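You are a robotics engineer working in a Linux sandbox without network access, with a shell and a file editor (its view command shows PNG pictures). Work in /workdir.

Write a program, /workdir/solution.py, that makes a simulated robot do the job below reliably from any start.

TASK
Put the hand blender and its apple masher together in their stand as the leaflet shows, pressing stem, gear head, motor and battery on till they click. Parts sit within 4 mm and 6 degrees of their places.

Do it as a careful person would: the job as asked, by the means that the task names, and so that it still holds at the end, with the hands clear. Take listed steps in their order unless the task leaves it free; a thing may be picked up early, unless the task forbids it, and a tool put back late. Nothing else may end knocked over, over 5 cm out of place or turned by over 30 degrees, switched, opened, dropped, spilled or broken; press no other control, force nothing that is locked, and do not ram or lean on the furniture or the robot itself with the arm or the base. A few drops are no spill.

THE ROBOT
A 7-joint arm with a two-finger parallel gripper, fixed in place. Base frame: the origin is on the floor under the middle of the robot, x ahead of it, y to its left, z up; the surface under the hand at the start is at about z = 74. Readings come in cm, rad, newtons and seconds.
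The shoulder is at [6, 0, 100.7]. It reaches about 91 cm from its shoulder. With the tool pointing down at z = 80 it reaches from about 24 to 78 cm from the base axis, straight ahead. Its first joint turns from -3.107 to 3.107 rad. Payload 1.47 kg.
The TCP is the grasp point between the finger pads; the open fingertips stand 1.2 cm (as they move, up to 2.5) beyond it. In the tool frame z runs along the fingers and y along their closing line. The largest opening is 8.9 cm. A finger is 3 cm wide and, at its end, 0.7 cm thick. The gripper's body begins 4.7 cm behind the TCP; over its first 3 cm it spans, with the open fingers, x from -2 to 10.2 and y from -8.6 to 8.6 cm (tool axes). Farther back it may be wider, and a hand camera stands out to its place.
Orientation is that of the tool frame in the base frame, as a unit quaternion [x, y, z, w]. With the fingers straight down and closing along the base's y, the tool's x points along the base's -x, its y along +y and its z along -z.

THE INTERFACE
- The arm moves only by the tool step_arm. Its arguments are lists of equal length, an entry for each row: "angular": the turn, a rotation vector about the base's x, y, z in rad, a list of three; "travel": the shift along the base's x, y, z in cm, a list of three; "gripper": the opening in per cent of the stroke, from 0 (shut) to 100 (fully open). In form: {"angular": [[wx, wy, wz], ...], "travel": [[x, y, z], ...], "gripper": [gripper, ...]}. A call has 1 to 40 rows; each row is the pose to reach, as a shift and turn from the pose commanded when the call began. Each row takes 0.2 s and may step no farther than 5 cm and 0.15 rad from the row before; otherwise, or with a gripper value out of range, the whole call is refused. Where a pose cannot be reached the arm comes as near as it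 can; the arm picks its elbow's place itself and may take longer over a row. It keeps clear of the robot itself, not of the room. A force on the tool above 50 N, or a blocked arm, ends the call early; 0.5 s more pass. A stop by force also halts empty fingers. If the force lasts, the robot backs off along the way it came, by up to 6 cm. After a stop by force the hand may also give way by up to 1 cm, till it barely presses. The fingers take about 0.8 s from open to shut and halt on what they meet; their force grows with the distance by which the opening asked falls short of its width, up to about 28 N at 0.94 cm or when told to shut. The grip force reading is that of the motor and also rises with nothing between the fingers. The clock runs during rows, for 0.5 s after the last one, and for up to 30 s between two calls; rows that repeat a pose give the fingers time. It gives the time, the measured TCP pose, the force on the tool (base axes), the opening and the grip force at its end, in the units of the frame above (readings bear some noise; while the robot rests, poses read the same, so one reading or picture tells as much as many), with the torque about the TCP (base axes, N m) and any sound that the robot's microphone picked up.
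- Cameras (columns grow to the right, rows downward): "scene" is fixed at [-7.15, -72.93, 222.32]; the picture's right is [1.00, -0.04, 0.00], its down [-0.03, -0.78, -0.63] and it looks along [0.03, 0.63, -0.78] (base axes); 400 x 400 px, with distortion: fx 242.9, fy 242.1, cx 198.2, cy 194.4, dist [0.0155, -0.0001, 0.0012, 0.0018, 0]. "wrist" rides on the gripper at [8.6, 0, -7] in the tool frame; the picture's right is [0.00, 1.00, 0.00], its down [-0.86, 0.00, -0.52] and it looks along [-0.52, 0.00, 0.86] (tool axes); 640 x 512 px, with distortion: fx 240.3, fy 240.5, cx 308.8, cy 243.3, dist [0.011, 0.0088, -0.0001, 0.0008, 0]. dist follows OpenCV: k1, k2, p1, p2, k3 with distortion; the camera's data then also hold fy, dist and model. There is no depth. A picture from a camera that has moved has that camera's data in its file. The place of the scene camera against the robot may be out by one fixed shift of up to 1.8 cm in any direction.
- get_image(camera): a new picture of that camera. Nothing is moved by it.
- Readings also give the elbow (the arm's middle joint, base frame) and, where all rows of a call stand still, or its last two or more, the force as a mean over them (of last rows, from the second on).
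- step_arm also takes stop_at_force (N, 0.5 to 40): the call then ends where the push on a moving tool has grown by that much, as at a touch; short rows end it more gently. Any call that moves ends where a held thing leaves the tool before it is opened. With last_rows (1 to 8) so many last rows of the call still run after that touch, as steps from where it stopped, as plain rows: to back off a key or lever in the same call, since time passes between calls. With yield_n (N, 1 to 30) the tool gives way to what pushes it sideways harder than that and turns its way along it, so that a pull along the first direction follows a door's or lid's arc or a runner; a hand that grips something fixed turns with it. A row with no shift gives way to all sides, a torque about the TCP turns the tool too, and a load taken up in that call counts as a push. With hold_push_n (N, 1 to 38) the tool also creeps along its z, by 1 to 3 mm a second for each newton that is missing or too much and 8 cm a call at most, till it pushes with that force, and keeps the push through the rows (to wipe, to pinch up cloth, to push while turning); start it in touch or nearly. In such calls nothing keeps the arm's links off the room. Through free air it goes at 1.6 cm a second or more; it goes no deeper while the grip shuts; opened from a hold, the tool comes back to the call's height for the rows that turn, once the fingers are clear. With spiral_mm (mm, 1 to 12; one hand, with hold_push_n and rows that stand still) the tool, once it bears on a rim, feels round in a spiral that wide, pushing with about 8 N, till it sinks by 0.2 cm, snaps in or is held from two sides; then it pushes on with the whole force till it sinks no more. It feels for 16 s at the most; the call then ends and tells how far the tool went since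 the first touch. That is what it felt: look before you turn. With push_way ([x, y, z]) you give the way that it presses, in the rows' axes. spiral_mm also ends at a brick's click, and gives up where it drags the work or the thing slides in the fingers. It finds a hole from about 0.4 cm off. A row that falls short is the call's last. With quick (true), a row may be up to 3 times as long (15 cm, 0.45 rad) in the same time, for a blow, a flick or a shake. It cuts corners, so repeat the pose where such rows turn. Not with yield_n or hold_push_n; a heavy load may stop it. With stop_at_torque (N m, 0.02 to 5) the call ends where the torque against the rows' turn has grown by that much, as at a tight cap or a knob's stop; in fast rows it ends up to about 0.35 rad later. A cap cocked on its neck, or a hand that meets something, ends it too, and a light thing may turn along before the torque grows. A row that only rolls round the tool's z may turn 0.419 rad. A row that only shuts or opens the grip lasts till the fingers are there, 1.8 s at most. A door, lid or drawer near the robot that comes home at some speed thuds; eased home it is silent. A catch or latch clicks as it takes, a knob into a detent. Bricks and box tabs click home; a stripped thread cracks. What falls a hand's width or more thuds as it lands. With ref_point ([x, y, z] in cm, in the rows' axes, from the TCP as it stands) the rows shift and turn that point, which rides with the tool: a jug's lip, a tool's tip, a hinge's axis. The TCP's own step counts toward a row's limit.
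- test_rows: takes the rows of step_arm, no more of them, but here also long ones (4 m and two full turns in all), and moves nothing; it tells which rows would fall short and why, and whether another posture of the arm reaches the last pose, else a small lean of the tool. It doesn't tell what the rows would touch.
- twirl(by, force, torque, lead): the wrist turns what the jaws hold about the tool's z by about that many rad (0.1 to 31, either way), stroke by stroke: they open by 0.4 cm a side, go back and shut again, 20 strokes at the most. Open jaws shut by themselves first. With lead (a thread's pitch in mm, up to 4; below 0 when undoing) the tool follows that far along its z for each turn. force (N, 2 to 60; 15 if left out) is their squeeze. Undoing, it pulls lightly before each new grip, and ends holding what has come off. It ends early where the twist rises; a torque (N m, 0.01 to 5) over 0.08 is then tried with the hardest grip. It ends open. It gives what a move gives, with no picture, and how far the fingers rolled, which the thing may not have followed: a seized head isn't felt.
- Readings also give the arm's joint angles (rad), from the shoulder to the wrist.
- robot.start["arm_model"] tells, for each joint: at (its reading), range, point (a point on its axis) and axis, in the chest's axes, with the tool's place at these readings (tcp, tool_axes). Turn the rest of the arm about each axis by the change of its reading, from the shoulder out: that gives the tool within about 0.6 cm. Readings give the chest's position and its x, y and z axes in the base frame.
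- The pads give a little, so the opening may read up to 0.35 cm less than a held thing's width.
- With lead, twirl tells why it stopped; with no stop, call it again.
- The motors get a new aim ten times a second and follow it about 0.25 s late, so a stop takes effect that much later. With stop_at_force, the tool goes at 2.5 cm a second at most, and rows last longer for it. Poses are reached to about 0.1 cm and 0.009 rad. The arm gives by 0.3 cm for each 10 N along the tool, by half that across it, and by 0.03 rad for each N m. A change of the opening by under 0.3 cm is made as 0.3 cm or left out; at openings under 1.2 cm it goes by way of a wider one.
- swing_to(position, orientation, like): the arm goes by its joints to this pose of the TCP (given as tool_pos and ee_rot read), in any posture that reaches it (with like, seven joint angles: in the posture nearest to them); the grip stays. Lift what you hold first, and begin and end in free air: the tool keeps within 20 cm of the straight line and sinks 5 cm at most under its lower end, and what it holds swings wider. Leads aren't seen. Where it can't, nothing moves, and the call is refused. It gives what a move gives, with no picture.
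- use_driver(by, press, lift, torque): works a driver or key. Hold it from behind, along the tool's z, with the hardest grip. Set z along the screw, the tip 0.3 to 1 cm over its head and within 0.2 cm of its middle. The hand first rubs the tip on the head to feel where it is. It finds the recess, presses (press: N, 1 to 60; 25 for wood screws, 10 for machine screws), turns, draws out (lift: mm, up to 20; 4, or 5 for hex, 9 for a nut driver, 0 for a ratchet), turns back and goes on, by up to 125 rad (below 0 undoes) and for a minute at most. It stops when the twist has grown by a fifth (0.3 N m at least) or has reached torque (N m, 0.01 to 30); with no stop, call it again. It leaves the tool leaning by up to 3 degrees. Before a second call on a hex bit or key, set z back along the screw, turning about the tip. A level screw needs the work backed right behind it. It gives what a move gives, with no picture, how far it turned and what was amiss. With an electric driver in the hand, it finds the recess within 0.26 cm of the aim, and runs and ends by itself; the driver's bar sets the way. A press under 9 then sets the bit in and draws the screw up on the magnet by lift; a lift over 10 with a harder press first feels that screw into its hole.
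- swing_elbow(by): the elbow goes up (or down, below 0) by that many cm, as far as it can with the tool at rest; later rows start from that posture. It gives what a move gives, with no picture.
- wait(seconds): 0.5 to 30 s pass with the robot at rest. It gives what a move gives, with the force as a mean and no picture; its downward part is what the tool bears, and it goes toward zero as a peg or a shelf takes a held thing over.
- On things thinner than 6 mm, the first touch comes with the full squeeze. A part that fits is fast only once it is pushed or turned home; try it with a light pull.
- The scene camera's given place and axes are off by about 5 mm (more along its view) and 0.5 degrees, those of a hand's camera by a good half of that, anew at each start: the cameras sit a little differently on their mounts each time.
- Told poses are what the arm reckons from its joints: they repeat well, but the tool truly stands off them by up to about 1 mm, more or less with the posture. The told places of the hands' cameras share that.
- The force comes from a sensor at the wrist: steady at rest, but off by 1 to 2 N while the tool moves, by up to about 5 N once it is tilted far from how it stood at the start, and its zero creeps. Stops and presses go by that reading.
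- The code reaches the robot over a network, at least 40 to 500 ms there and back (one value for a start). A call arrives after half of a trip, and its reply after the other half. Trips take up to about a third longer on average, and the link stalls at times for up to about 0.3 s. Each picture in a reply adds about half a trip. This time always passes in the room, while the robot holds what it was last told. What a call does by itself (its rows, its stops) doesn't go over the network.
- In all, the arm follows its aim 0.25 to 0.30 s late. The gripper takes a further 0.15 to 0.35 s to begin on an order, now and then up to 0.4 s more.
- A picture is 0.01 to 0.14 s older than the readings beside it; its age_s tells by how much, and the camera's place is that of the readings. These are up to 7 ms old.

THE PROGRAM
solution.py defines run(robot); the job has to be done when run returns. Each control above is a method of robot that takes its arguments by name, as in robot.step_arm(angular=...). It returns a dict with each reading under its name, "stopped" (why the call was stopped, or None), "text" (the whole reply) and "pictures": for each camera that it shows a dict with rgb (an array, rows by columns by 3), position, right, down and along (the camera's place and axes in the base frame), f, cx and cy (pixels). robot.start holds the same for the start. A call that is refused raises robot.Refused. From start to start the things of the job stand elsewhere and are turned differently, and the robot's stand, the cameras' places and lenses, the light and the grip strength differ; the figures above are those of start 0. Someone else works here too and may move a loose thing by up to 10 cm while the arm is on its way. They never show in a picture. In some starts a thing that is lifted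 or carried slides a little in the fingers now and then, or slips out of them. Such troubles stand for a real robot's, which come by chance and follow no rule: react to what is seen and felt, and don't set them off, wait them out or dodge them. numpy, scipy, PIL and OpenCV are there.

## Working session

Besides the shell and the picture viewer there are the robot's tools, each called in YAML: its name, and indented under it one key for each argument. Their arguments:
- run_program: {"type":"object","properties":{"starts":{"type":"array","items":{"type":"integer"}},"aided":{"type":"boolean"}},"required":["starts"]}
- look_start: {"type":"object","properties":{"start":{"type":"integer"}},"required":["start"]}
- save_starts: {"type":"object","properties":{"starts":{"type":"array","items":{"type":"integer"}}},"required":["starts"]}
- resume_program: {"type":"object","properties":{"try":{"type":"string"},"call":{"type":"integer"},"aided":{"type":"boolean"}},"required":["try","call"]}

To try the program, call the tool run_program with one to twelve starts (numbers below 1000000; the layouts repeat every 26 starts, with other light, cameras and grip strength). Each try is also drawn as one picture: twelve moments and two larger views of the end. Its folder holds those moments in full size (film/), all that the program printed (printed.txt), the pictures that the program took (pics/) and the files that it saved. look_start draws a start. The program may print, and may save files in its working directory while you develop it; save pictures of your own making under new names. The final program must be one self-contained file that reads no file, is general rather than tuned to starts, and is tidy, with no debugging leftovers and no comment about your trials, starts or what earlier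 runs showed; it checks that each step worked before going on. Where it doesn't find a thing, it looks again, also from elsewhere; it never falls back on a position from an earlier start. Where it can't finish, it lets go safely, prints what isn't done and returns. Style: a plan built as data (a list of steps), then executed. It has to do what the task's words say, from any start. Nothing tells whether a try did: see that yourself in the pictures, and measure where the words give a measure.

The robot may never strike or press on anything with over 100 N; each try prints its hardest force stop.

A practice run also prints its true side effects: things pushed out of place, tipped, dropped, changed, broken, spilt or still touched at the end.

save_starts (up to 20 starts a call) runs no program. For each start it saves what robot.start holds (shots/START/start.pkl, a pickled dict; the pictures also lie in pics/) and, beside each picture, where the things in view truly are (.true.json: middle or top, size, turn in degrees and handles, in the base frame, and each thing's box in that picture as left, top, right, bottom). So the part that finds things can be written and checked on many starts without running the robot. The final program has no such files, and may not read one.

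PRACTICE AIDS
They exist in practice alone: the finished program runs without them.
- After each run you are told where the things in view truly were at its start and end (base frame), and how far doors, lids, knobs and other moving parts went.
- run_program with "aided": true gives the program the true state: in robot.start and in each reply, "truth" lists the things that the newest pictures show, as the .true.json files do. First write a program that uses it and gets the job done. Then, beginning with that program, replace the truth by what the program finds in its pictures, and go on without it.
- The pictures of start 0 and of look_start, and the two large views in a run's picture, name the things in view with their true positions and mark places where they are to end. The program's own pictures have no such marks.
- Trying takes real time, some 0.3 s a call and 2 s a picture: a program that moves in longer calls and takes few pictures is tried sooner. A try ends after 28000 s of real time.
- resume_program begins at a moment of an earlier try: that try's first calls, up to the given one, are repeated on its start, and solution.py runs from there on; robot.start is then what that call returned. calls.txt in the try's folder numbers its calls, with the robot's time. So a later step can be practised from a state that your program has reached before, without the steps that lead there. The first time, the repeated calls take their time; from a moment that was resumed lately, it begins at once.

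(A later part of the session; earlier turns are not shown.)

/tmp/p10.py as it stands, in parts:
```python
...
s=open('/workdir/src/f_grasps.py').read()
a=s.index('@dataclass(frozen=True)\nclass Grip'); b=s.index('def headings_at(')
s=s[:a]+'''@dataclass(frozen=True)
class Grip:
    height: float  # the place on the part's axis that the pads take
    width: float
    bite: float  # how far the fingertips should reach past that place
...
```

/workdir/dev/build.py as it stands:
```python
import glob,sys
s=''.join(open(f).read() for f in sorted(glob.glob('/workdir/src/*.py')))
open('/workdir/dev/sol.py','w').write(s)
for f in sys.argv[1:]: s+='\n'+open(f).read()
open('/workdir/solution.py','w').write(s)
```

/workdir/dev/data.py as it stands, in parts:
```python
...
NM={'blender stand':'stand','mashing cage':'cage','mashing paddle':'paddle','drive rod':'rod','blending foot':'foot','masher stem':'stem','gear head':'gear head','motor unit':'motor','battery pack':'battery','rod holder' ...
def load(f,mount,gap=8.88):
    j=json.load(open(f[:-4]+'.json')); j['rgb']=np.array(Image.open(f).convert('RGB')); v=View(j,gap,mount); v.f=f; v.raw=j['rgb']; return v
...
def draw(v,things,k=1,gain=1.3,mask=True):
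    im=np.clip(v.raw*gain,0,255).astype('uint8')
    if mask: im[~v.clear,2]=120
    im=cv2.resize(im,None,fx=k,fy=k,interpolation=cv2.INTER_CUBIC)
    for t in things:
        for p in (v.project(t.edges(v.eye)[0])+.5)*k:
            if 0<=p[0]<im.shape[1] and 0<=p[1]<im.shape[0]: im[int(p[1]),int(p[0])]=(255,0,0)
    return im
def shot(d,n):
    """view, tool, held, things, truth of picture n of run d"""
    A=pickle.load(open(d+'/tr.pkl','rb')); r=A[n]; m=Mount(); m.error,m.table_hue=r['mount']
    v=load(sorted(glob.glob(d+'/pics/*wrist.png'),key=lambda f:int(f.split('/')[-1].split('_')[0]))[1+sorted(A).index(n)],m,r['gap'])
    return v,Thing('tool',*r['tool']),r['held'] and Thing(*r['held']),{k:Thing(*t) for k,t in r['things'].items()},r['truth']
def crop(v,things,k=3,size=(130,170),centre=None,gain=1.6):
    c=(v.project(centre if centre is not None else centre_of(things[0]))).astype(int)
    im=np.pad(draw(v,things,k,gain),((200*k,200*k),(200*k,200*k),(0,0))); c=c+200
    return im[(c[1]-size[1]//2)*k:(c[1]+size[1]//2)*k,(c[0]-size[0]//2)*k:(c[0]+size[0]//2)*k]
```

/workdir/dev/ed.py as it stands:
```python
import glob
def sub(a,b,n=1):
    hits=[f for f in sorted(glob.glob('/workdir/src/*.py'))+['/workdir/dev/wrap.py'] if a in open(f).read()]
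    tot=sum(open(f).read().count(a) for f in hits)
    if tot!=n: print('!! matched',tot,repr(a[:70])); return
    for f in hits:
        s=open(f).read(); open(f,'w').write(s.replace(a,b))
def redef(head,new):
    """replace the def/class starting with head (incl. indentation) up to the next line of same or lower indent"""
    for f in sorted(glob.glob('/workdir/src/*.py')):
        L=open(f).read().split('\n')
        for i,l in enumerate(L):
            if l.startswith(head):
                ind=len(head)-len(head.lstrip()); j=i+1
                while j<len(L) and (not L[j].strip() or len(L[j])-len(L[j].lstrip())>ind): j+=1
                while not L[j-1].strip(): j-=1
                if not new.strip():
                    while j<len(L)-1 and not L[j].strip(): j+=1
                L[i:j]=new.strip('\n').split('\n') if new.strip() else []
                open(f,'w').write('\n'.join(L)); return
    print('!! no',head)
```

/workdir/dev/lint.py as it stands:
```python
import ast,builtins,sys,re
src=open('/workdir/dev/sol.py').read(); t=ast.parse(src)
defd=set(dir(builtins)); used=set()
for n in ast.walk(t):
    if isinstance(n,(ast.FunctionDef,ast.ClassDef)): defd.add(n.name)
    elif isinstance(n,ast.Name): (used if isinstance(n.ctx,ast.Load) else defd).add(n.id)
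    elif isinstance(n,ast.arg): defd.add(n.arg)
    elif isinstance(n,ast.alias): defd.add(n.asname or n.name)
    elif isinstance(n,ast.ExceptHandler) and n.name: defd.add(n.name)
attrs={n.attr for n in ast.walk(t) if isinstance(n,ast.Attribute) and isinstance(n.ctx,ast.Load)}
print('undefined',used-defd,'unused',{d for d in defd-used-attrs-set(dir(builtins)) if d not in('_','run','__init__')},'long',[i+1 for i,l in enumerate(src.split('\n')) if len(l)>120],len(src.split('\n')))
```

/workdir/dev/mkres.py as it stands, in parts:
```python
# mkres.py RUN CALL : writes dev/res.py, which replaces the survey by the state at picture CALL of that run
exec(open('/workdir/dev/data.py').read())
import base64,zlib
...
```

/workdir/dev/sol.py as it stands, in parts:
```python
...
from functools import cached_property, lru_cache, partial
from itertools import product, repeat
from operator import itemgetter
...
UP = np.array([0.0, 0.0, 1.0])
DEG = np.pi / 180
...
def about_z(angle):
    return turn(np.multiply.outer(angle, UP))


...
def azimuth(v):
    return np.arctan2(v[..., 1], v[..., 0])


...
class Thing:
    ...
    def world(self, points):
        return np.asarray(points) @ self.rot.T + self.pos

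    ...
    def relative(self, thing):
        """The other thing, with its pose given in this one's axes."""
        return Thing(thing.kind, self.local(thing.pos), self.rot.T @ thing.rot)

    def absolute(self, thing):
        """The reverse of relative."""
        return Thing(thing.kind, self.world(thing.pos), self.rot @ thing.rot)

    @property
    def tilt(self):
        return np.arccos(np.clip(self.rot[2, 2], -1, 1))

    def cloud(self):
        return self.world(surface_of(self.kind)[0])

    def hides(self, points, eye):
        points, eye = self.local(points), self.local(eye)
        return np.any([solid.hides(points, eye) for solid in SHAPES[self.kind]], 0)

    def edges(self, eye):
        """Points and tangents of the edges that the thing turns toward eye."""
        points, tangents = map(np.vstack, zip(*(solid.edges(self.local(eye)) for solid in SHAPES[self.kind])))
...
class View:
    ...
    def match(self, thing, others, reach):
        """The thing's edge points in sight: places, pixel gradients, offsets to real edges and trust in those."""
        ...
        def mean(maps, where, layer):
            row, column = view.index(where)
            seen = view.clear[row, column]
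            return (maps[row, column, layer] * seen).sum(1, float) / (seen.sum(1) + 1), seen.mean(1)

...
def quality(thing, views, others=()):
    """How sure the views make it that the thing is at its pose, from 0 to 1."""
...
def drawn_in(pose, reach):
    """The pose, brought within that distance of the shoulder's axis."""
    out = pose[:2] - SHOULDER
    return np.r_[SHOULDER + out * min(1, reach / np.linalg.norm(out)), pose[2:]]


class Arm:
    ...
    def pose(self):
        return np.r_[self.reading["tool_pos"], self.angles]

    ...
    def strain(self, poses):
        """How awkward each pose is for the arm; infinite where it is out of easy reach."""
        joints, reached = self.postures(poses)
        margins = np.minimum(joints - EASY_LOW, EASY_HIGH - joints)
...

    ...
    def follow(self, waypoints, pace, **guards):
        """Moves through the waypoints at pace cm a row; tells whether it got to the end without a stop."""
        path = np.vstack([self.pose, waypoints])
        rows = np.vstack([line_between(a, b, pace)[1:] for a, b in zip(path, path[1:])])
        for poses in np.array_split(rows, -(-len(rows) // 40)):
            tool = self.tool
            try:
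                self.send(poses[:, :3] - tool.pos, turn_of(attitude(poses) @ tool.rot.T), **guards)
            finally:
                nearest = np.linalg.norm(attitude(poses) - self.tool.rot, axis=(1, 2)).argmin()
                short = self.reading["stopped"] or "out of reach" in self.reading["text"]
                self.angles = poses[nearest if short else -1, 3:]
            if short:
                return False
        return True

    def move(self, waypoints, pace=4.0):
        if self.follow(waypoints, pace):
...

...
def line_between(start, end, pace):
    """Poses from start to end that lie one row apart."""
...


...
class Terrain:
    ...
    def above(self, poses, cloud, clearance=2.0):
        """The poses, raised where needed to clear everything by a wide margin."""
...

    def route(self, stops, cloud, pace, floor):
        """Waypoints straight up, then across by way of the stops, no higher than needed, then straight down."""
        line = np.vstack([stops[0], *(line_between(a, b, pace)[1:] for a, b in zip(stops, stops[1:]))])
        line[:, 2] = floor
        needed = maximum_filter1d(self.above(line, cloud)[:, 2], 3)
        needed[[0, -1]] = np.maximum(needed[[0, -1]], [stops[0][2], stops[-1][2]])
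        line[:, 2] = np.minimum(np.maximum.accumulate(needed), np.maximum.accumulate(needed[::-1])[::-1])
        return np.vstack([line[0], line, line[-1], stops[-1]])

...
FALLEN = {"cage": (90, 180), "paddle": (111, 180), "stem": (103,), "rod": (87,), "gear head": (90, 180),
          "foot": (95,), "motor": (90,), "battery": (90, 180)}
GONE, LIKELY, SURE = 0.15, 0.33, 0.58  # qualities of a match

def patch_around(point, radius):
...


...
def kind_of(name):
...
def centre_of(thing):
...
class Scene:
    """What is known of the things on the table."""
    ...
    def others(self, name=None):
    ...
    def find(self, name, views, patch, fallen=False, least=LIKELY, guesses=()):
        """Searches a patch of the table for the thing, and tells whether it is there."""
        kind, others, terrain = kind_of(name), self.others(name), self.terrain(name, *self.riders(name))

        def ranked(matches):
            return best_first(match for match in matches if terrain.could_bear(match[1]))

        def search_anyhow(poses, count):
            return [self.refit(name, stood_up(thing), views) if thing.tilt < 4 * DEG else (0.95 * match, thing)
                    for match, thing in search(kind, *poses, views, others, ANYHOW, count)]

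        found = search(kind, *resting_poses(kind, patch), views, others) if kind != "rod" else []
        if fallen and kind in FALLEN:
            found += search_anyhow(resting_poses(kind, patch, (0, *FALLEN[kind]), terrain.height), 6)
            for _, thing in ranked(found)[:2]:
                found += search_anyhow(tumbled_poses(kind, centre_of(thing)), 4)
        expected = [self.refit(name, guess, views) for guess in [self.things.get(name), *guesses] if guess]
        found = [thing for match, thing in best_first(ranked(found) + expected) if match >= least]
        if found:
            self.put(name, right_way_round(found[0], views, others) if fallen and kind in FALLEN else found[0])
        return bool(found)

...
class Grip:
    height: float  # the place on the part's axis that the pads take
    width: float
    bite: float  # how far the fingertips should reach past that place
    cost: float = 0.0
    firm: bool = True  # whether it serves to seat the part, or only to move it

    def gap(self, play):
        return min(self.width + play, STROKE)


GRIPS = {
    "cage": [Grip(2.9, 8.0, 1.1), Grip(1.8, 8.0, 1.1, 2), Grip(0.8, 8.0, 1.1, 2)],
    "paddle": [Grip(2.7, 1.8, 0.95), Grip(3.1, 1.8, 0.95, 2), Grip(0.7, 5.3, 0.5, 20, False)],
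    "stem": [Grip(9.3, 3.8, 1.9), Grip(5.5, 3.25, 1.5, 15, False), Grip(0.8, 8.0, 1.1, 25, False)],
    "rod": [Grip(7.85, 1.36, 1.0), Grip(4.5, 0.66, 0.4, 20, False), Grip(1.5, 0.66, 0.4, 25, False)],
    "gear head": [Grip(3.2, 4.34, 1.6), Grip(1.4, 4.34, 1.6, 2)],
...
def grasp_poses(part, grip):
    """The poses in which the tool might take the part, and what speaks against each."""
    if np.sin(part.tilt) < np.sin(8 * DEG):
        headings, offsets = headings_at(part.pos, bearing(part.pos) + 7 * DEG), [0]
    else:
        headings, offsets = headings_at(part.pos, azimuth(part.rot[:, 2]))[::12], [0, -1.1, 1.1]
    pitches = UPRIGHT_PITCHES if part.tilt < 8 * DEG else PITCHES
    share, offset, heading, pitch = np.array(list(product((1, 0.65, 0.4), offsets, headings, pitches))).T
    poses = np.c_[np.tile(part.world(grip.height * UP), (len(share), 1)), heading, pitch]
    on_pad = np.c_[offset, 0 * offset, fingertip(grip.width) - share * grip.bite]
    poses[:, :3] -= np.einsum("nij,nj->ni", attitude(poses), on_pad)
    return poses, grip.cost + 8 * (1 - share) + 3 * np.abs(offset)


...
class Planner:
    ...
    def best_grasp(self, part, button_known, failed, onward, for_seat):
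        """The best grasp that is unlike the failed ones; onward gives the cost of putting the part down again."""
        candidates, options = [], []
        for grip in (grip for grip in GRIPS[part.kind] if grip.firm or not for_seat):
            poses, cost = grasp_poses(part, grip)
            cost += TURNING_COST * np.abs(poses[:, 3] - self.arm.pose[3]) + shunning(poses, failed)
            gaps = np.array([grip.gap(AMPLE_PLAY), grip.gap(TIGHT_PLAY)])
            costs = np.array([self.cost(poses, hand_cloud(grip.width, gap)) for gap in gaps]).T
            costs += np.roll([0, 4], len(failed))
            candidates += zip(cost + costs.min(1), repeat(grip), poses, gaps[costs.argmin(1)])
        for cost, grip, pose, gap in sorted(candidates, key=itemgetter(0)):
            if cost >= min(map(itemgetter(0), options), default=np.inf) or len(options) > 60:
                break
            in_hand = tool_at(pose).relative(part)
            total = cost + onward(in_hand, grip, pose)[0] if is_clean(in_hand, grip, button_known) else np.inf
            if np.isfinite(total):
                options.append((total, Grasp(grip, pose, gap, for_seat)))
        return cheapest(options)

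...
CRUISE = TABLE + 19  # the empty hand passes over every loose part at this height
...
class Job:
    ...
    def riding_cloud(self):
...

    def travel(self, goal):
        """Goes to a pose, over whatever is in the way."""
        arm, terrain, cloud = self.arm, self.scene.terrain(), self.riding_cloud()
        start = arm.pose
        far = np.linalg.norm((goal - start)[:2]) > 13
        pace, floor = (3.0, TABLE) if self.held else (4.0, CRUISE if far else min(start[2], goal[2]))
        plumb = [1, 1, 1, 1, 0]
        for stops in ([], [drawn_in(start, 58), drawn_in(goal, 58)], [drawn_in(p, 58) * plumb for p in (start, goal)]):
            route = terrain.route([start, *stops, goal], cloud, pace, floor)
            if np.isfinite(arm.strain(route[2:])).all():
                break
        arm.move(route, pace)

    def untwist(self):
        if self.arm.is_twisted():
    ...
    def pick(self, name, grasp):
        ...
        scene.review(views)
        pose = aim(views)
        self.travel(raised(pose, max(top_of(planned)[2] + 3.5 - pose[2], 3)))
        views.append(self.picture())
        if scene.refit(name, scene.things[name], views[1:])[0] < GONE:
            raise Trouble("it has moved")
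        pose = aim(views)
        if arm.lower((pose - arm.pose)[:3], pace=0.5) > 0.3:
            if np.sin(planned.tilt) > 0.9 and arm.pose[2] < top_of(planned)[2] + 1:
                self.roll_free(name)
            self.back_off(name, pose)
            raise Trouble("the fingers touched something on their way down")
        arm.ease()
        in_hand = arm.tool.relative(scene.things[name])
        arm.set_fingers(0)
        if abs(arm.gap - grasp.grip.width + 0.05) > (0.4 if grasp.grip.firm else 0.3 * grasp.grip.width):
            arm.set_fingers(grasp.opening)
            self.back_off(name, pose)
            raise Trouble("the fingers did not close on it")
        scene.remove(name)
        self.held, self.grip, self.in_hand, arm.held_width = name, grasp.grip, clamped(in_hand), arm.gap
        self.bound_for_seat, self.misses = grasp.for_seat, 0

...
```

View /tmp/a.png

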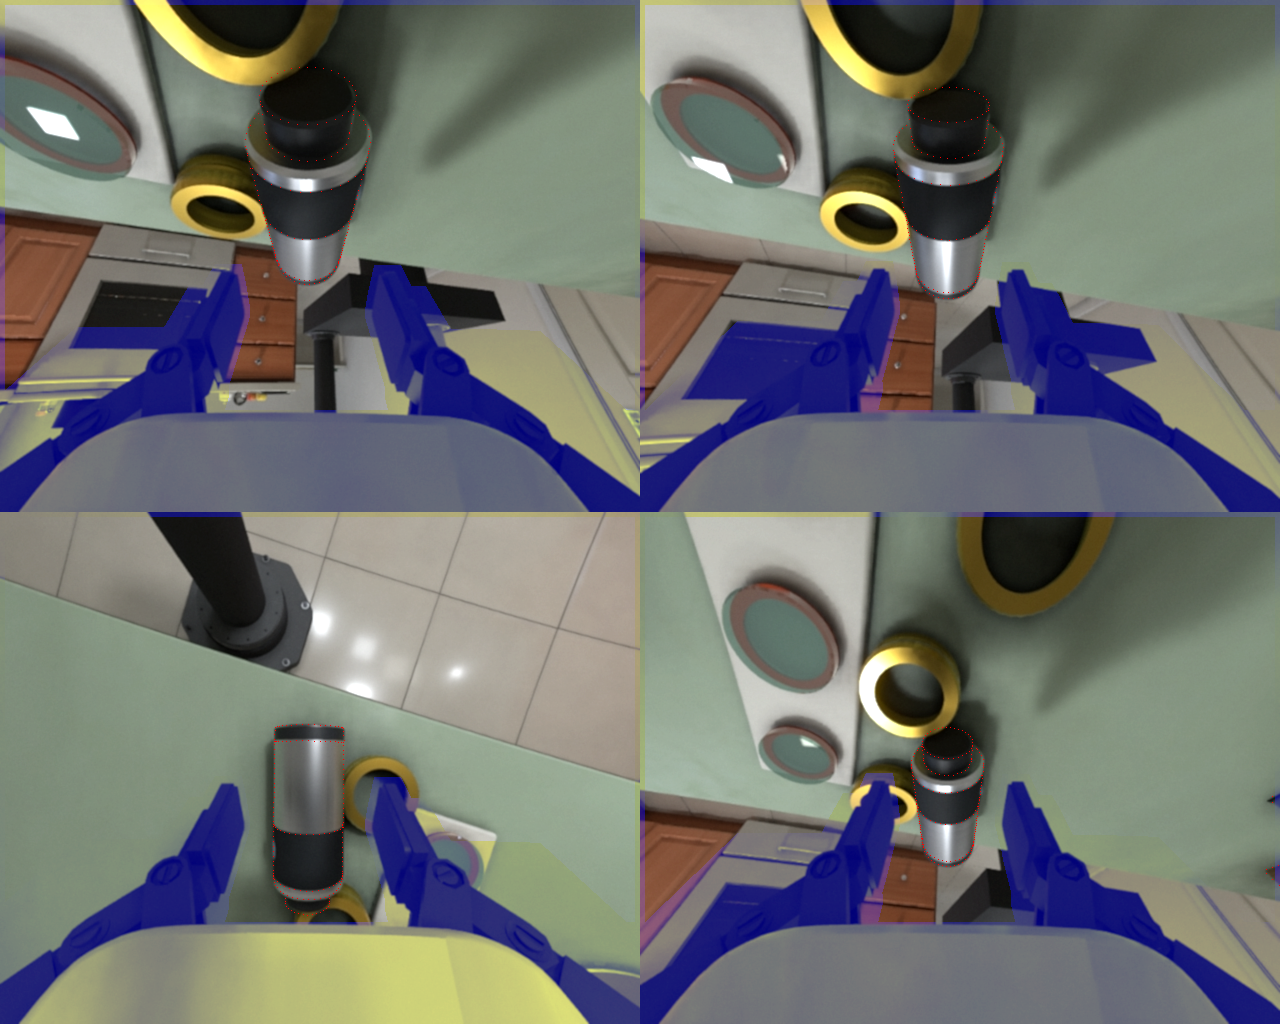

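```bash
cd /workdir && python3 - <<'E'
exec(open('dev/data.py').read())
d='runs/024_start65'
ims=[]
t=shot(d,82)[3]['paddle']
for k in (72,74,76,78,80,82):
    v,tool,h,things,tr=shot(d,k)
    ims.append(crop(v,[t],2,(200,170),gain=1.3))
Image.fromarray(np.vstack([np.hstack(ims[:3]),np.hstack(ims[3:])])).save('/tmp/a.png')
E
```

```text
(no output)
```

View /tmp/a.png

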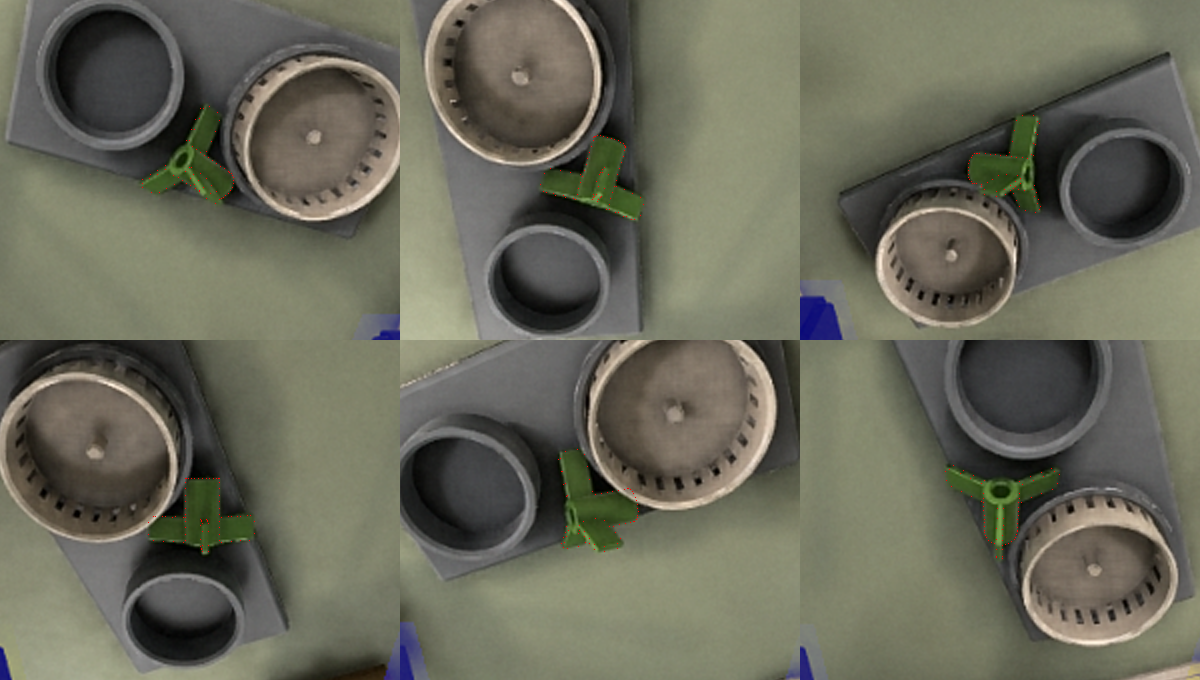

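```bash
cd /workdir && cat dev/mc2.py | head -20 | cut -c1-220; awk '$1>=62 && $1<=80' runs/024_start70/log.txt | cut -c1-170; grep -l "not reach\|out of reach" runs/01[89]*/log.txt runs/02[24]*/log.txt
```

```text
__name__='x'; exec(open('/workdir/dev/mc.py').read())
bad=[1,6,18,22,43,45,68,83,92,95,98,128,162,172,176]
def real():
    for s,name,th in pickle.load(open('dev/cases.pkl','rb')):
        job,_=case(s); job.scene.things={k:Thing(*t) for k,t in th.items()}; step=[p for p in PLAN if p.part==name][0]
        job.done=[p.part for p in PLAN[:PLAN.index(step)]]; job.scene.carriers={**{n:'holder' for n in RODS if n!=name},**{n:'stand' for n in job.done}}
        yield -s,job,step
ims=[]
for seed,job,step in list(real())+[(s,*case(s)) for s in bad]:
    part=job.scene.things[step.part]; T=job.scene.terrain(step.part); t0=time.time()
    try: g=job.choose_grasp(step.part,step)
    except Trouble: g=None
    if g: print(seed,step.part,g.grip.height,(g.pose[3:]/DEG).round(),g.for_seat,f'{time.time()-t0:.1f}s'); continue
    h=np.clip((T.layers[...,0]-TABLE)*12+60*(T.layers[...,0]>TABLE),0,255).astype('uint8'); im=np.dstack([h,h,np.maximum(h,90*~job.scene.bare).astype('uint8')]); im[cells(part.cloud())]=(255,0,0); im[cells(part.world(GRI
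    t0=time.time(); p=Planner(job.arm,T).best_shove(part,[]); print(seed,None if p is None else ((p[0,3:]/DEG).round(),p[0,2].round(1)),f'{time.time()-t0:.1f}s',end='; ')
    if p is not None:
        for k,q in enumerate(p):
            c=tool_at(q).world(hand_cloud(0)); im[cells(c[c[:,2]<c[:,2].min()+1.5])]=(0,255,255) if k else (0,255,0)
    i,j=cells(centre_of(part)); im=np.pad(im,((70,70),(70,70),(0,0)))[i:i+140,j:j+140][::-1,::-1].copy(); im=cv2.resize(im,(200,200)); cv2.putText(im,f'{seed} {part.kind} {part.pos[0]:.0f}',(2,12),0,.45,(0,255,0)); im[-1
while len(ims)%6: ims.append(0*ims[0])
 62  173.0   check_hold  q 0.38 [ 0.1  -0.    4.19] -0.3 | fit q 0.46 d [-0.02  0.04 -0.01] -0.2 | err [-0.   -0.03  0.01] tilt 0.1/0 yaw -8/-7.0 [0.9s]
 62  173.0   refit cage v1 q 0.52 [75.55 15.85 75.39] d [ 0.12 -0.07  0.  ] err [-0.05 -0.05 -0.01] tilt 0.0/0 
 64  179.1   check_hold  q 0.43 [ 0.1  -0.    4.19] -0.3 | fit q 0.47 d [-0.02  0.02 -0.03] -0.2 | err [ 0.01 -0.06 -0.02] tilt 0.3/0 yaw -8/-8.0 [0.5s]
 64  179.1  line_up [  75.55   15.94   83.97 -105.15   -0.32] rel 0.0 q [ 0.38  1.15 -0.44  0.67  0.41  1.38  1.94] [2.2s]
 65  183.9  . step_ {'stop_at_force': 4.0} [75.62, 15.95, 79.98] F [0.0, -0.1, 0.6] gap 1.76 row 12: the force on the tool changed by as much  
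 68  187.3  refit paddle v1 q 0.61 [75.53 15.92 75.79] d [-0.07  0.06 -0.  ] err [-0.09  0.01 -0.01] tilt 0.0/0 yaw -8/-8.0 
 68  187.3 choose_grasp [ 77.49  -7.2   83.81 -28.79  15.  ] h 9.3 o 5.8 seat True q [ 0.36  1.14 -0.42  0.65  0.4   1.4   1.94] [0.6s]
 68  187.3 pick STEM
 69  190.6  . step_ {} [75.37, 15.91, 90.1] F [0.1, 0.1, -0.2] gap 5.76  {'out of reach, approached as far as the arm can': 'row 2 (row 2: the arm is stretched; short by 
 69  190.6  !! the arm does not reach there
 69  190.6 choose_grasp [ 77.49  -7.2   83.81 -28.79  15.  ] h 9.3 o 5.8 seat True q [ 0.28  1.16 -0.24  0.45  0.23  1.54  2.01] [0.5s]
 69  190.6 pick STEM
 70  192.3  . step_ {} [75.26, 15.96, 90.49] F [0.2, 0.0, 0.0] gap 5.76  {'out of reach, approached as far as the arm can': 'row 1 (row 1: the arm is stretched; short by 
 70  192.3  !! the arm does not reach there
 70  192.3 choose_grasp [ 77.49  -7.2   83.81 -28.79  15.  ] h 9.3 o 5.8 seat True q [ 0.28  1.15 -0.24  0.44  0.23  1.55  2.01] [0.5s]
 70  192.3 pick STEM
 71  194.1  . step_ {} [75.07, 15.89, 91.23] F [0.8, 0.3, 0.3] gap 5.76  {'out of reach, approached as far as the arm can': 'row 1 (row 1: the arm is stretched; short by 
 71  194.1  !! the arm does not reach there
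 71  194.1 choose_grasp [ 77.49  -7.2   83.81 -28.79  15.  ] h 9.3 o 5.8 seat True q [ 0.27  1.18 -0.24  0.37  0.23  1.59  2.02] [0.6s]
 71  194.1 pick STEM
 72  195.9  . step_ {} [74.97, 15.78, 91.53] F [0.1, 0.1, 0.0] gap 5.76  {'out of reach, approached as far as the arm can': 'row 1 (row 1: the arm is stretched; short by 
 72  195.9  !! the arm does not reach there
 72  195.9 choose_grasp [ 77.49  -7.2   83.81 -28.79  15.  ] h 9.3 o 5.8 seat True q [ 0.26  1.19 -0.24  0.34  0.23  1.61  2.02] [0.6s]
 72  195.9 pick STEM
 74  203.2  refit stem v1 q 0.89 [77.61 -7.23 74.02] d [ 0.    0.03 -0.  ] err [ 0.01 -0.03  0.02] tilt 0.0/0 
 76  207.0  refit stem v1 q 0.77 [77.64 -7.23 74.02] d [ 0.03  0.   -0.  ] err [ 0.04 -0.03  0.02] tilt 0.0/0 
 76  207.0  refit stem v2 q 0.84 [77.62 -7.23 74.02] d [ 0.02  0.   -0.  ] err [ 0.02 -0.03  0.02] tilt 0.0/0 
 77  211.1  . step_ {'stop_at_force': 4.0} [77.51, -7.13, 83.85] F [0.1, 0.2, 0.2] gap 5.76  
 78  213.1  set_fingers 0.0 -> 3.64 F [0.1, 0.3, 0.1] 
 78  213.1 insert STEM
 80  217.4   check_hold  q 0.64 [-2.39  0.    9.54] 14.9 | fit q 0.83 d [-0.04  0.05  0.1 ] 15.0 | err [-0.    0.03  0.1 ] tilt 0.2/0 
 80  217.4   refit cage v1 q 0.56 [75.54 15.84 75.39] d [-0.01 -0.01  0.  ] err [-0.06 -0.06 -0.01] tilt 0.0/0 
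runs/024_start70/log.txt
```

```bash
cd /workdir && python3 - <<'E'
exec(open('dev/ed.py').read())
redef('    def travel(self, goal):','''
    def travel(self, goal):
        """Goes to a pose, over whatever is in the way, and nearer to the shoulder where it would be overstretched."""
        arm, terrain, cloud = self.arm, self.scene.terrain(), self.riding_cloud()
        start, pace = arm.pose, 3.0 if self.held else 4.0
        cruising = not self.held and np.linalg.norm((goal - start)[:2]) > 13
        direct = [np.r_[pose[:2], CRUISE if cruising else min(start[2], goal[2]), pose[3:]] for pose in (start, goal)]
        inward = np.array([drawn_in(pose, 58) for pose in direct])
        for stops in (direct, inward, inward * [1, 1, 1, 1, 0]):
            route = terrain.route([start, *stops, goal], cloud, pace)
            if np.isfinite(arm.strain(route[2:])).all():
                break
        arm.move(route, pace)
''')
redef('    def route(self, stops, cloud, pace, floor):','''
    def route(self, stops, cloud, pace):
        """Waypoints straight up, then across by way of the stops, no higher than needed, then straight down."""
        line = np.vstack([stops[0], *(line_between(a, b, pace)[1:] for a, b in pairwise(stops) if (a != b).any())])
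        needed = maximum_filter1d(self.above(line, cloud)[:, 2], 3)
        line[:, 2] = np.minimum(np.maximum.accumulate(needed), np.maximum.accumulate(needed[::-1])[::-1])
        return np.vstack([line[0], line, line[-1], stops[-1]])
''')
sub('''for a, b in zip(path, path[1:])])''','''for a, b in pairwise(path)])''')
sub('from itertools import product, repeat','from itertools import pairwise, product, repeat')
sub('''    firm: bool = True  # whether it serves to seat the part, or only to move it
''','''    firm: bool = True  # whether it serves to seat the part, or only to move it
    fin: float = 0.0  # how far above that place they take a blade instead, when the part lies
''')
sub('''Grip(0.7, 5.3, 0.5, 20, False)],''','''Grip(0.7, 5.3, 0.5, 20, False),
               Grip(0.7, 0.28, 0.9, 22, False, fin=2.3)],''')
sub('''    poses = np.c_[np.tile(part.world(grip.height * UP), (len(share), 1)), heading, pitch]
''','''    place = part.world(about_z(azimuth(part.rot[2])) @ [grip.fin, 0, grip.height])
    poses = np.c_[np.tile(place, (len(share), 1)), heading, pitch]
''')
sub('''        for grip in (grip for grip in GRIPS[part.kind] if grip.firm or not for_seat):
            poses, cost''','''        for grip in GRIPS[part.kind]:
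            if (for_seat and not grip.firm) or (grip.fin and not part.lies):
                continue
            poses, cost''')
sub('''    def cloud(self):
        return self.world(surface''','''    @property
    def lies(self):
        return abs(self.rot[2, 2]) < 0.5

    def cloud(self):
        return self.world(surface''')
sub('''if np.sin(planned.tilt) > 0.9 and''','''if planned.lies and''')
sub('''(0.4 if grasp.grip.firm else 0.3 * grasp.grip.width)''','''(0.4 if grasp.grip.firm else 0.1 + 0.3 * grasp.grip.width)''')
E
python3 dev/mkres.py 024_start65 82 | cut -c1-600; python3 dev/build.py dev/wrap.py dev/res.py && python3 dev/lint.py
```

```text
['81 231.6 s step_arm\n', '82 232.0 s get_image\n', '83 240.0 s step_arm\n']
undefined set() unused set() long [] 1803
```

resume_program:
  try: "runs/024_start65"
  call: 81
  aided: true

```text
start 65: the program ran to its end; ended at 601 s after 148 calls; force stops 0; side effects: none; picture: runs/025_start65/film.png
truly, at the start (base frame, cm): blender stand middle [54.1, -2.4, 75.9], turned 175.0 degrees; mashing cage middle [36.9, -19.6, 75.8], turned -91.0 degrees; mashing paddle middle [37.4, 13.2, 75.7], turned -72.0 degrees; drive rod middle [33.9, -3.6, 78.7], turned 87.0 degrees; blending foot middle [61.4, 9.7, 81.0], turned 72.0 degrees; drive rod middle [33.5, -9.6, 78.7], turned 87.0 degrees; masher stem middle [59.4, -29.3, 79.6], turned -22.0 degrees; gear head middle [51.4, 24.1, 76.6], turned 12.0 degrees; motor unit middle [64.1, 24.7, 80.0], turned -115.0 degrees; battery pack middle [48.3, -31.4, 76.3], turned -69.0 degrees; screw band middle [36.8, 33.9, 75.0], turned 90.0 degrees; screw band middle [45.5, 33.3, 75.0], turned 90.0 degrees; glass lid middle [39.1, 43.3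, 75.4], turned 90.0 degrees; glass lid middle [46.9, 43.3, 75.4], turned 90.0 degrees; screw band middle [54.2, 33.9, 75.0], turned 90.0 degrees; lid board middle [50.8, 43.3, 74.4], turned 90.0 degrees
truly, at the end (base frame, cm): blender stand middle [54.1, -2.4, 75.9], turned 175.0 degrees; mashing cage middle [59.5, -2.8, 77.2], turned -94.0 degrees; blending foot middle [48.4, -2.0, 82.4], turned 91.0 degrees; masher stem middle [59.5, -2.8, 84.1], turned -26.0 degrees; gear head middle [59.5, -2.8, 90.7], turned -11.0 degrees; motor unit middle [48.4, -2.0, 93.9], turned 176.0 degrees; battery pack middle [48.4, -2.0, 101.1], turned -68.0 degrees; rod holder middle [33.7, -6.6, 75.6], turned -93.0 degrees
The blender and the masher are assembled.
calls 148 t 600.6
```

```bash
cd /workdir && grep -v "refit" runs/025_start65/log.txt | cut -c1-175 | head -18; python3 - <<'E'
exec(open('dev/data.py').read())
d='runs/024_start69'
ims=[]
for k,kk in ((60,0),(62,0),(64,0),(78,78),(80,80),(288,288)):
    v,tool,h,things,tr=shot(d,k)
    ims.append(cv2.resize(draw(v,[t for n,t in things.items() if n in('stem','foot')]),None,fx=.66,fy=.66,interpolation=cv2.INTER_AREA))
Image.fromarray(np.vstack([np.hstack(ims[:3]),np.hstack(ims[3:])])).save('/tmp/a.png')
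E
cat src/c_search.py
```

```text
  2  236.8 . swing {} [47.76, -4.21, 102.01] F [-0.1, 0.3, -0.1] gap 8.88  
  2  236.8 choose_grasp [ 54.53  -6.16  81.27 -25.99 -50.  ] h 0.7 o 2.3 seat False q [-0.08 -0.2  -0.02  2.1  -0.01  1.24 -2.78] [3.9s]
  2  236.8 pick PADDLE
  7  256.4  . step_ {'stop_at_force': 4.0} [54.61, -6.17, 81.3] F [-0.1, 0.5, 0.1] gap 2.28  
  8  258.4  set_fingers 0.0 -> 0.33 F [-0.4, -0.6, 0.1] 
  8  258.4 set_down paddle
 10  261.0  check_hold  q 0.36 [ 1.48 -0.    3.98] 63.6 | fit q 0.54 d [-0.04 -0.06 -0.04] 63.7 | err [0.51 0.5  0.33] tilt 113.8/115 yaw 76/-129.0 
 12  268.2  check_hold  q 0.48 [ 1.48 -0.    3.98] 63.6 | fit q 0.62 d [-0.07  0.02 -0.09] 63.7 | err [0.7  0.02 0.2 ] tilt 29.7/31 yaw -45/-174.0 
 13  272.7  . step_ {'stop_at_force': 4.0} [53.6, -13.52, 77.46] F [-0.3, -0.2, 0.9] gap 0.33 row 13: the force on the tool changed by as much  
 15  276.4 seek paddle
 21  291.5  find paddle v3 q 0.75 [ 52.35 -16.42  74.  ] ax [0. 0. 1.] err [-0.03  0.06  0.  ] tilt 0.0/0 yaw 69/-171.0 [4.6s]
 21  291.5 choose_grasp [ 52.35 -16.42  78.25  47.5    0.  ] h 2.7 o 3.8 seat True q [-0.09  0.14 -0.35  1.92  0.19  1.15 -2.08] [1.8s]
 21  291.5 pick PADDLE
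 26  310.4  . step_ {'stop_at_force': 4.0} [52.38, -16.37, 78.22] F [-0.1, 0.3, -0.1] gap 3.75  
 27  312.4  set_fingers 0.0 -> 1.77 F [-0.3, 0.4, 0.4] 
 27  312.4 insert PADDLE
 29  316.1   check_hold  q 0.48 [-0.02 -0.    4.22] -0.1 | fit q 0.51 d [-0.02 -0.03  0.01] 0.0 | err [0.08 0.04 0.07] tilt 0.3/1 yaw 56/176.0 
 31  320.0   check_hold  q 0.47 [-0.02 -0.    4.22] -0.1 | fit q 0.50 d [-0.02  0.01 -0.  ] 0.0 | err [0.12 0.12 0.09] tilt 0.3/1 yaw 56/176.0 


# ---------------------------------------------------------------- search

def middle_of(kind):
    cloud = surface_of(kind)[0]
    return np.r_[cloud[:, :2].mean(0), (cloud[:, 2].min() + cloud[:, 2].max()) / 2]


def thin(items, count):
    return items[np.linspace(0, len(items) - 1, count).astype(int)]


@lru_cache(None)
def template(kind, way):
    """What a shape shows from one way: points within it and their colours, points around it, and edges."""
    thing, way = Thing(kind, np.zeros(3)), unit(np.array(way, float))
    eye = middle_of(kind) + 35 * way
    points, colours = (thin(a, 1201) for a in surface_of(kind))
    seen = (colours != "any") & ~thing.hides(points, eye)
    if seen.any():
        points, colours = points[seen], colours[seen]
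    cells = np.round((points - np.outer(points @ way, way)) / 0.5)
    chosen = thin(np.unique(cells, axis=0, return_index=True)[1], 24)
    edges, tangents = thing.edges(eye)
    aside = 0.8 * unit(np.cross(tangents, way))
    around = np.vstack([edges + aside, edges - aside])
    around = around[~thing.hides(2 * around - eye, eye)]
    ahead = edges + 0.05 * tangents
    return points[chosen], colour_codes(colours[chosen]), thin(around, 16), thin(edges, 48), thin(ahead, 48)


def resemblance(kind, pos, rot, views, shape=True):
    """How much the views look as if such a thing stood at each of the poses; without shape, by colour alone."""
    total, weight = np.zeros(len(pos)), np.full(len(pos), 0.1 * len(views))
    for view in views:
        ways = np.round(3 * unit(np.einsum("ni,nij->nj", view.eye - pos, rot) - middle_of(kind))).astype(int)
        _, first, which = np.unique(ways @ [1, 8, 64], return_index=True, return_inverse=True)
        inner, codes, around, edges, ahead = map(np.array, zip(*(template(kind, tuple(w)) for w in ways[first])))
        axes, origin = rot.transpose(0, 2, 1) @ view.axes, ((pos - view.eye) @ view.axes)[:, None]

        def pixels(points):
            return view.lens(points[which] @ axes + origin)

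        def mean(maps, where, layer):
            row, column = view.index(where)
            seen = view.clear[row, column]
            return (maps[row, column, layer] * seen).sum(1, float) / (seen.sum(1) + 1), seen.mean(1)

        score, seen = mean(view.likeness, pixels(inner), codes[which])
        if shape:
            where = pixels(edges)
            direction = np.round(azimuth(pixels(ahead) - where) / np.pi * DIRECTIONS).astype(int) % DIRECTIONS
            score *= mean(view.edginess, where, direction)[0] * (0.3 + 0.7 * mean(view.likeness, pixels(around), 0)[0])
        total += score * seen ** 2
        weight += seen ** 2
    return total / weight


def quality(thing, views, others=()):
    """How sure the views make it that the thing is at its pose, from 0 to 1."""
    points, colours = (thin(a, 601) for a in surface_of(thing.kind))
    points, codes = thing.world(points[colours != "any"]), colour_codes(colours[colours != "any"])
    likeness = [[0]]
    for view in views:
        seen = view.sees(points, [thing, *others])
        likeness.append(view.likeness[(*view.index(view.project(points[seen])), codes[seen])])
    return agreement(thing, views, others) * np.sqrt(np.concatenate(likeness).mean())


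def colour_codes(colours):
    return np.array([list(COLOURS).index(colour) if colour in COLOURS else 0 for colour in colours])


def grid(low, high, step):
    x, y = np.meshgrid(spread(low[0], high[0], step), spread(low[1], high[1], step), indexing="ij")
    return np.stack([x, y, np.full_like(x, TABLE)], -1)


def resting_poses(kind, patch, tilts=(0,), ground=None):
    """A lattice of the poses in which the thing may rest over a patch: on the table, or else on the ground given."""
    cloud, middle = surface_of(kind)[0], middle_of(kind)
    spots = grid(*patch, np.clip(np.ptp(cloud[:, 1]) / 5, 0.6, 3)).reshape(-1, 3)
    if ground:
        spots[:, 2] = ground(spots)
    pos, rots = [], []
    for tilt in tilts:
        for yaw in YAWS.get(kind, [0]) if tilt in (0, 180) else range(0, 360, 15):
            rot = about_z(yaw * DEG) @ about_y(-tilt * DEG)
            pos.append(spots - np.r_[(rot @ middle)[:2], (cloud @ rot[2]).min() if tilt else 0])
            rots.append(np.tile(rot, (len(spots), 1, 1)))
    return np.vstack(pos), np.vstack(rots)


def tumbled_poses(kind, centre):
    """A lattice of poses, turned every way, that have the thing's middle close to centre."""
    angles = np.array([(yaw, tilt, spin - yaw) for tilt in range(0, 181, 15) for spin in YAWS.get(kind, [0])[::2]
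                       for yaw in np.linspace(0, 360, int(1 + 23 * np.sin(tilt * DEG)), endpoint=False)]) * DEG
    rots = Rotation.from_euler("ZYZ", angles).as_matrix()
    centres = centre + np.array(list(product(spread(-1.5, 1.5, 0.75), repeat=3)))
    return (centres[:, None] - rots @ middle_of(kind)).reshape(-1, 3), np.tile(rots, (len(centres), 1, 1))


YAWS = {"stand": range(0, 360, 15), "holder": range(0, 180, 15), "paddle": range(0, 120, 15),
        "leaflet": range(-20, 21, 10)}


def best_first(matches):
    return sorted(matches, key=itemgetter(0), reverse=True)


def best_of(matches):
    return best_first(matches)[0]


def search(kind, pos, rot, views, others=(), doubt=ON_TABLE, count=4):
    """The best distinct matches that grow out of the given poses, as (quality, thing)."""
    middle, size = middle_of(kind), np.ptp(surface_of(kind)[0], axis=0).max()
    colouring = [resemblance(kind, pos[i:i + 9000], rot[i:i + 9000], views, False) for i in range(0, len(pos), 9000)]
    likely = np.argsort(-np.concatenate(colouring))[:5000]
    pos, rot = pos[likely], rot[likely]

    def distinct(scores, number):
        marks = pos + rot @ (middle + size / 4 * (np.array([1, 0, 0]) if kind == "stand" else UP))
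        chosen, left = [], np.argsort(-scores)
        while len(left) and len(chosen) < number:
            chosen.append(left[0])
            left = left[np.linalg.norm(marks[left] - marks[left[0]], axis=1) > size / 5]
        return pos[chosen], rot[chosen]

    pos, rot = distinct(resemblance(kind, pos, rot, views), 4 * count)
    random, seeds, tries = np.random.default_rng(0), np.arange(len(pos)), 30
    for radius in np.geomspace(max(0.5, size / 20), 0.12, 6):
        change = random.normal(size=(len(pos), tries, 6)) * np.minimum(doubt, radius * np.repeat([1, 2 / size], 3))
        change[:, 0] = 0
        change = change.reshape(-1, 6)
        centres = np.repeat(pos + rot @ middle, tries, 0) + change[:, :3]
        rot = turn(change[:, 3:]) @ np.repeat(rot, tries, 0)
        pos = centres - rot @ middle
        scores = resemblance(kind, pos, rot, views)
        best = seeds * tries + scores.reshape(-1, tries).argmax(1)
        pos, rot, scores = pos[best], rot[best], scores[best]
    found = []
    for pose in zip(*distinct(scores, count)):
        thing = Thing(kind, *pose)
        fit([thing], views, others, doubt)
        found.append((quality(thing, views, others), thing))
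    return found


def table_hue(views, low, high):
    """Greenness and warmth of the table: it fills the greener half of what the views show of a patch."""
    tones = []
    for view in views:
        where = view.index(view.project(grid(low, high, 1)))
        tones.append(view.tones[where][view.clear[where]])
    tones = np.vstack(tones)
    return np.median(tones[tones[:, 1] > np.percentile(tones[:, 1], 80) - 0.03, 1:], 0)
```

View /tmp/a.png

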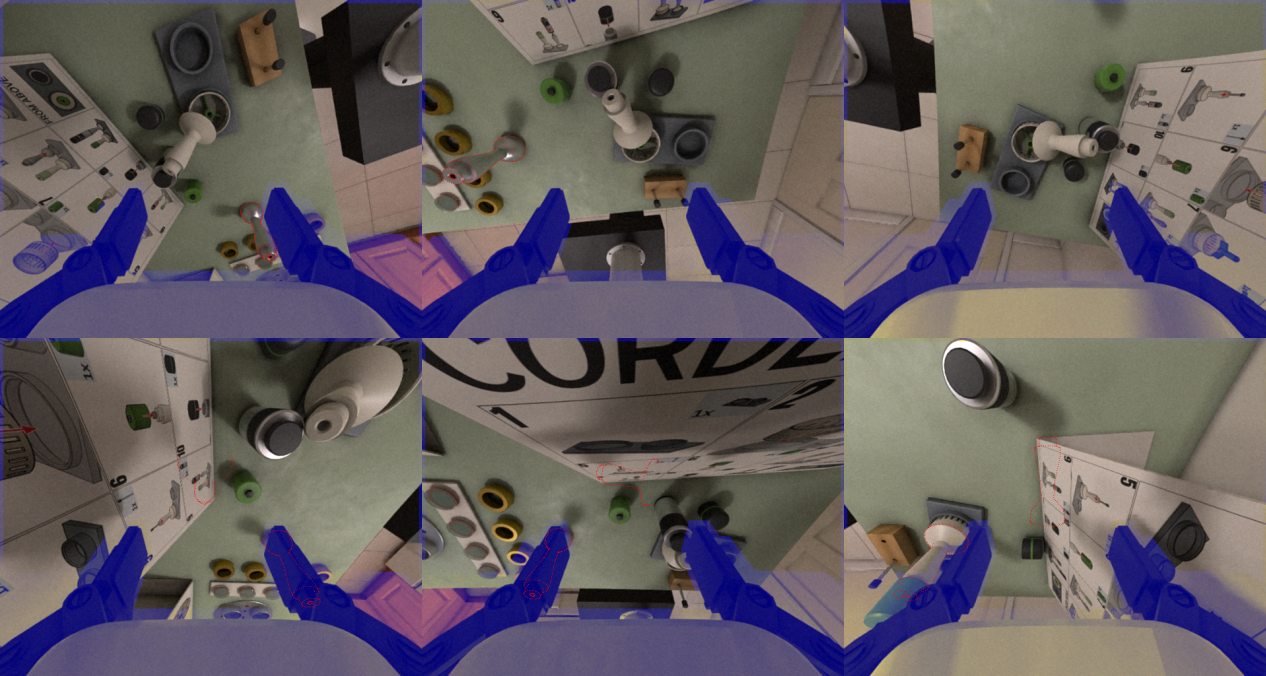

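```bash
cd /workdir && cat > dev/e11.py <<'E'
# replay the first 3-view find after each seek
exec(open('/workdir/dev/data.py').read())
import re
from multiprocessing import Pool
cases=[]
for f in sorted(sum((glob.glob(f'/workdir/runs/{p}*/log.txt') for p in sys.argv[1:]),[])):
    L=open(f).read().split('\n')
    for i,l in enumerate(L):
        m=re.match(r' *(\d+) +[\d.]+ seek (.*)',l)
        if m and any('slipped' in x for x in L[i-2:i]): cases.append((f[:-8],int(m.group(1)),m.group(2).strip()))
def one(c):
    d,n,name=c; A=pickle.load(open(d+'/tr.pkl','rb')); K=[k for k in sorted(A) if k>n][:3]
    S=[shot(d,k) for k in K]; V=[s[0] for s in S]; sc=Scene(); sc.things=S[-1][3]; sc.things.pop(name,None)
    tr=[t for s in S for t in s[4] if NM.get(t['name'])==kind_of(name)]
    t0=time.process_time(); ok=sc.find(name,V,patch_around(S[-1][1].pos,20),True,.45); dt=time.process_time()-t0
    if not ok: return f"{d[-11:]} {name} NOT FOUND true {tr[-1]['centre'] if tr else None} tilt {tr[-1]['tilt'] if tr else None} hand {S[-1][1].pos[:2].round()}",dt
    t=sc.things[name]; x=min(tr,key=lambda x:np.linalg.norm(x['centre']-centre_of(t))) if tr else dict(centre=np.zeros(3),tilt=0)
    e=np.linalg.norm(x['centre']-centre_of(t)); bad=e>(1.2 if name=='paddle' else .5) or abs(t.tilt/DEG-x['tilt'])>8
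    return (f"{d[-11:]} {name} q {quality(t,V,sc.others(name)):.2f} err {e:.1f} tilt {t.tilt/DEG:.0f}/{x['tilt']}" if bad else ''),dt
with Pool(2) as p: R=p.map(one,cases,1)
print('\n'.join(r for r,_ in R if r)); print(len(R),'cases, mean',np.mean([t for _,t in R]))
E
export OMP_NUM_THREADS=1 OPENBLAS_NUM_THREADS=1; python3 dev/e11.py 024 022; python3 - <<'E'
exec(open('/workdir/dev/ed.py').read())
sub('(0, *FALLEN[kind]), terrain.height)','(0, LEANING, *FALLEN[kind]), terrain.height)')
sub('''GONE, LIKELY, SURE =''','''LEANING = 45  # the tilt from which the search for a part that leans on something starts
GONE, LIKELY, SURE =''')
E
python3 dev/e11.py 024 022
```

```text
022_start60 motor NOT FOUND true [43.3, 37.7, 76.4] tilt 90 hand [45.  5.]
024_start64 gear head q 0.82 err 0.7 tilt 89/90
024_start69 stem NOT FOUND true [51.5, -4.9, 82.7] tilt 41 hand [48. -5.]
024_start69 foot NOT FOUND true [27.6, -24.5, 2.5] tilt 95 hand [ 41. -10.]
024_start75 motor NOT FOUND true [54.8, 28.6, 76.4] tilt 90 hand [57. -4.]
42 cases, mean 3.900139899999999
022_start60 motor NOT FOUND true [43.3, 37.7, 76.4] tilt 90 hand [45.  5.]
024_start64 gear head q 0.82 err 0.7 tilt 89/90
024_start69 foot NOT FOUND true [27.6, -24.5, 2.5] tilt 95 hand [ 41. -10.]
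024_start75 motor NOT FOUND true [54.8, 28.6, 76.4] tilt 90 hand [57. -4.]
42 cases, mean 4.207571467714285
```

```bash
cd /workdir && python3 dev/build.py && python3 dev/lint.py && cp -r src dev/snap/src026
```

```text
undefined set() unused set() long [] 1804
```

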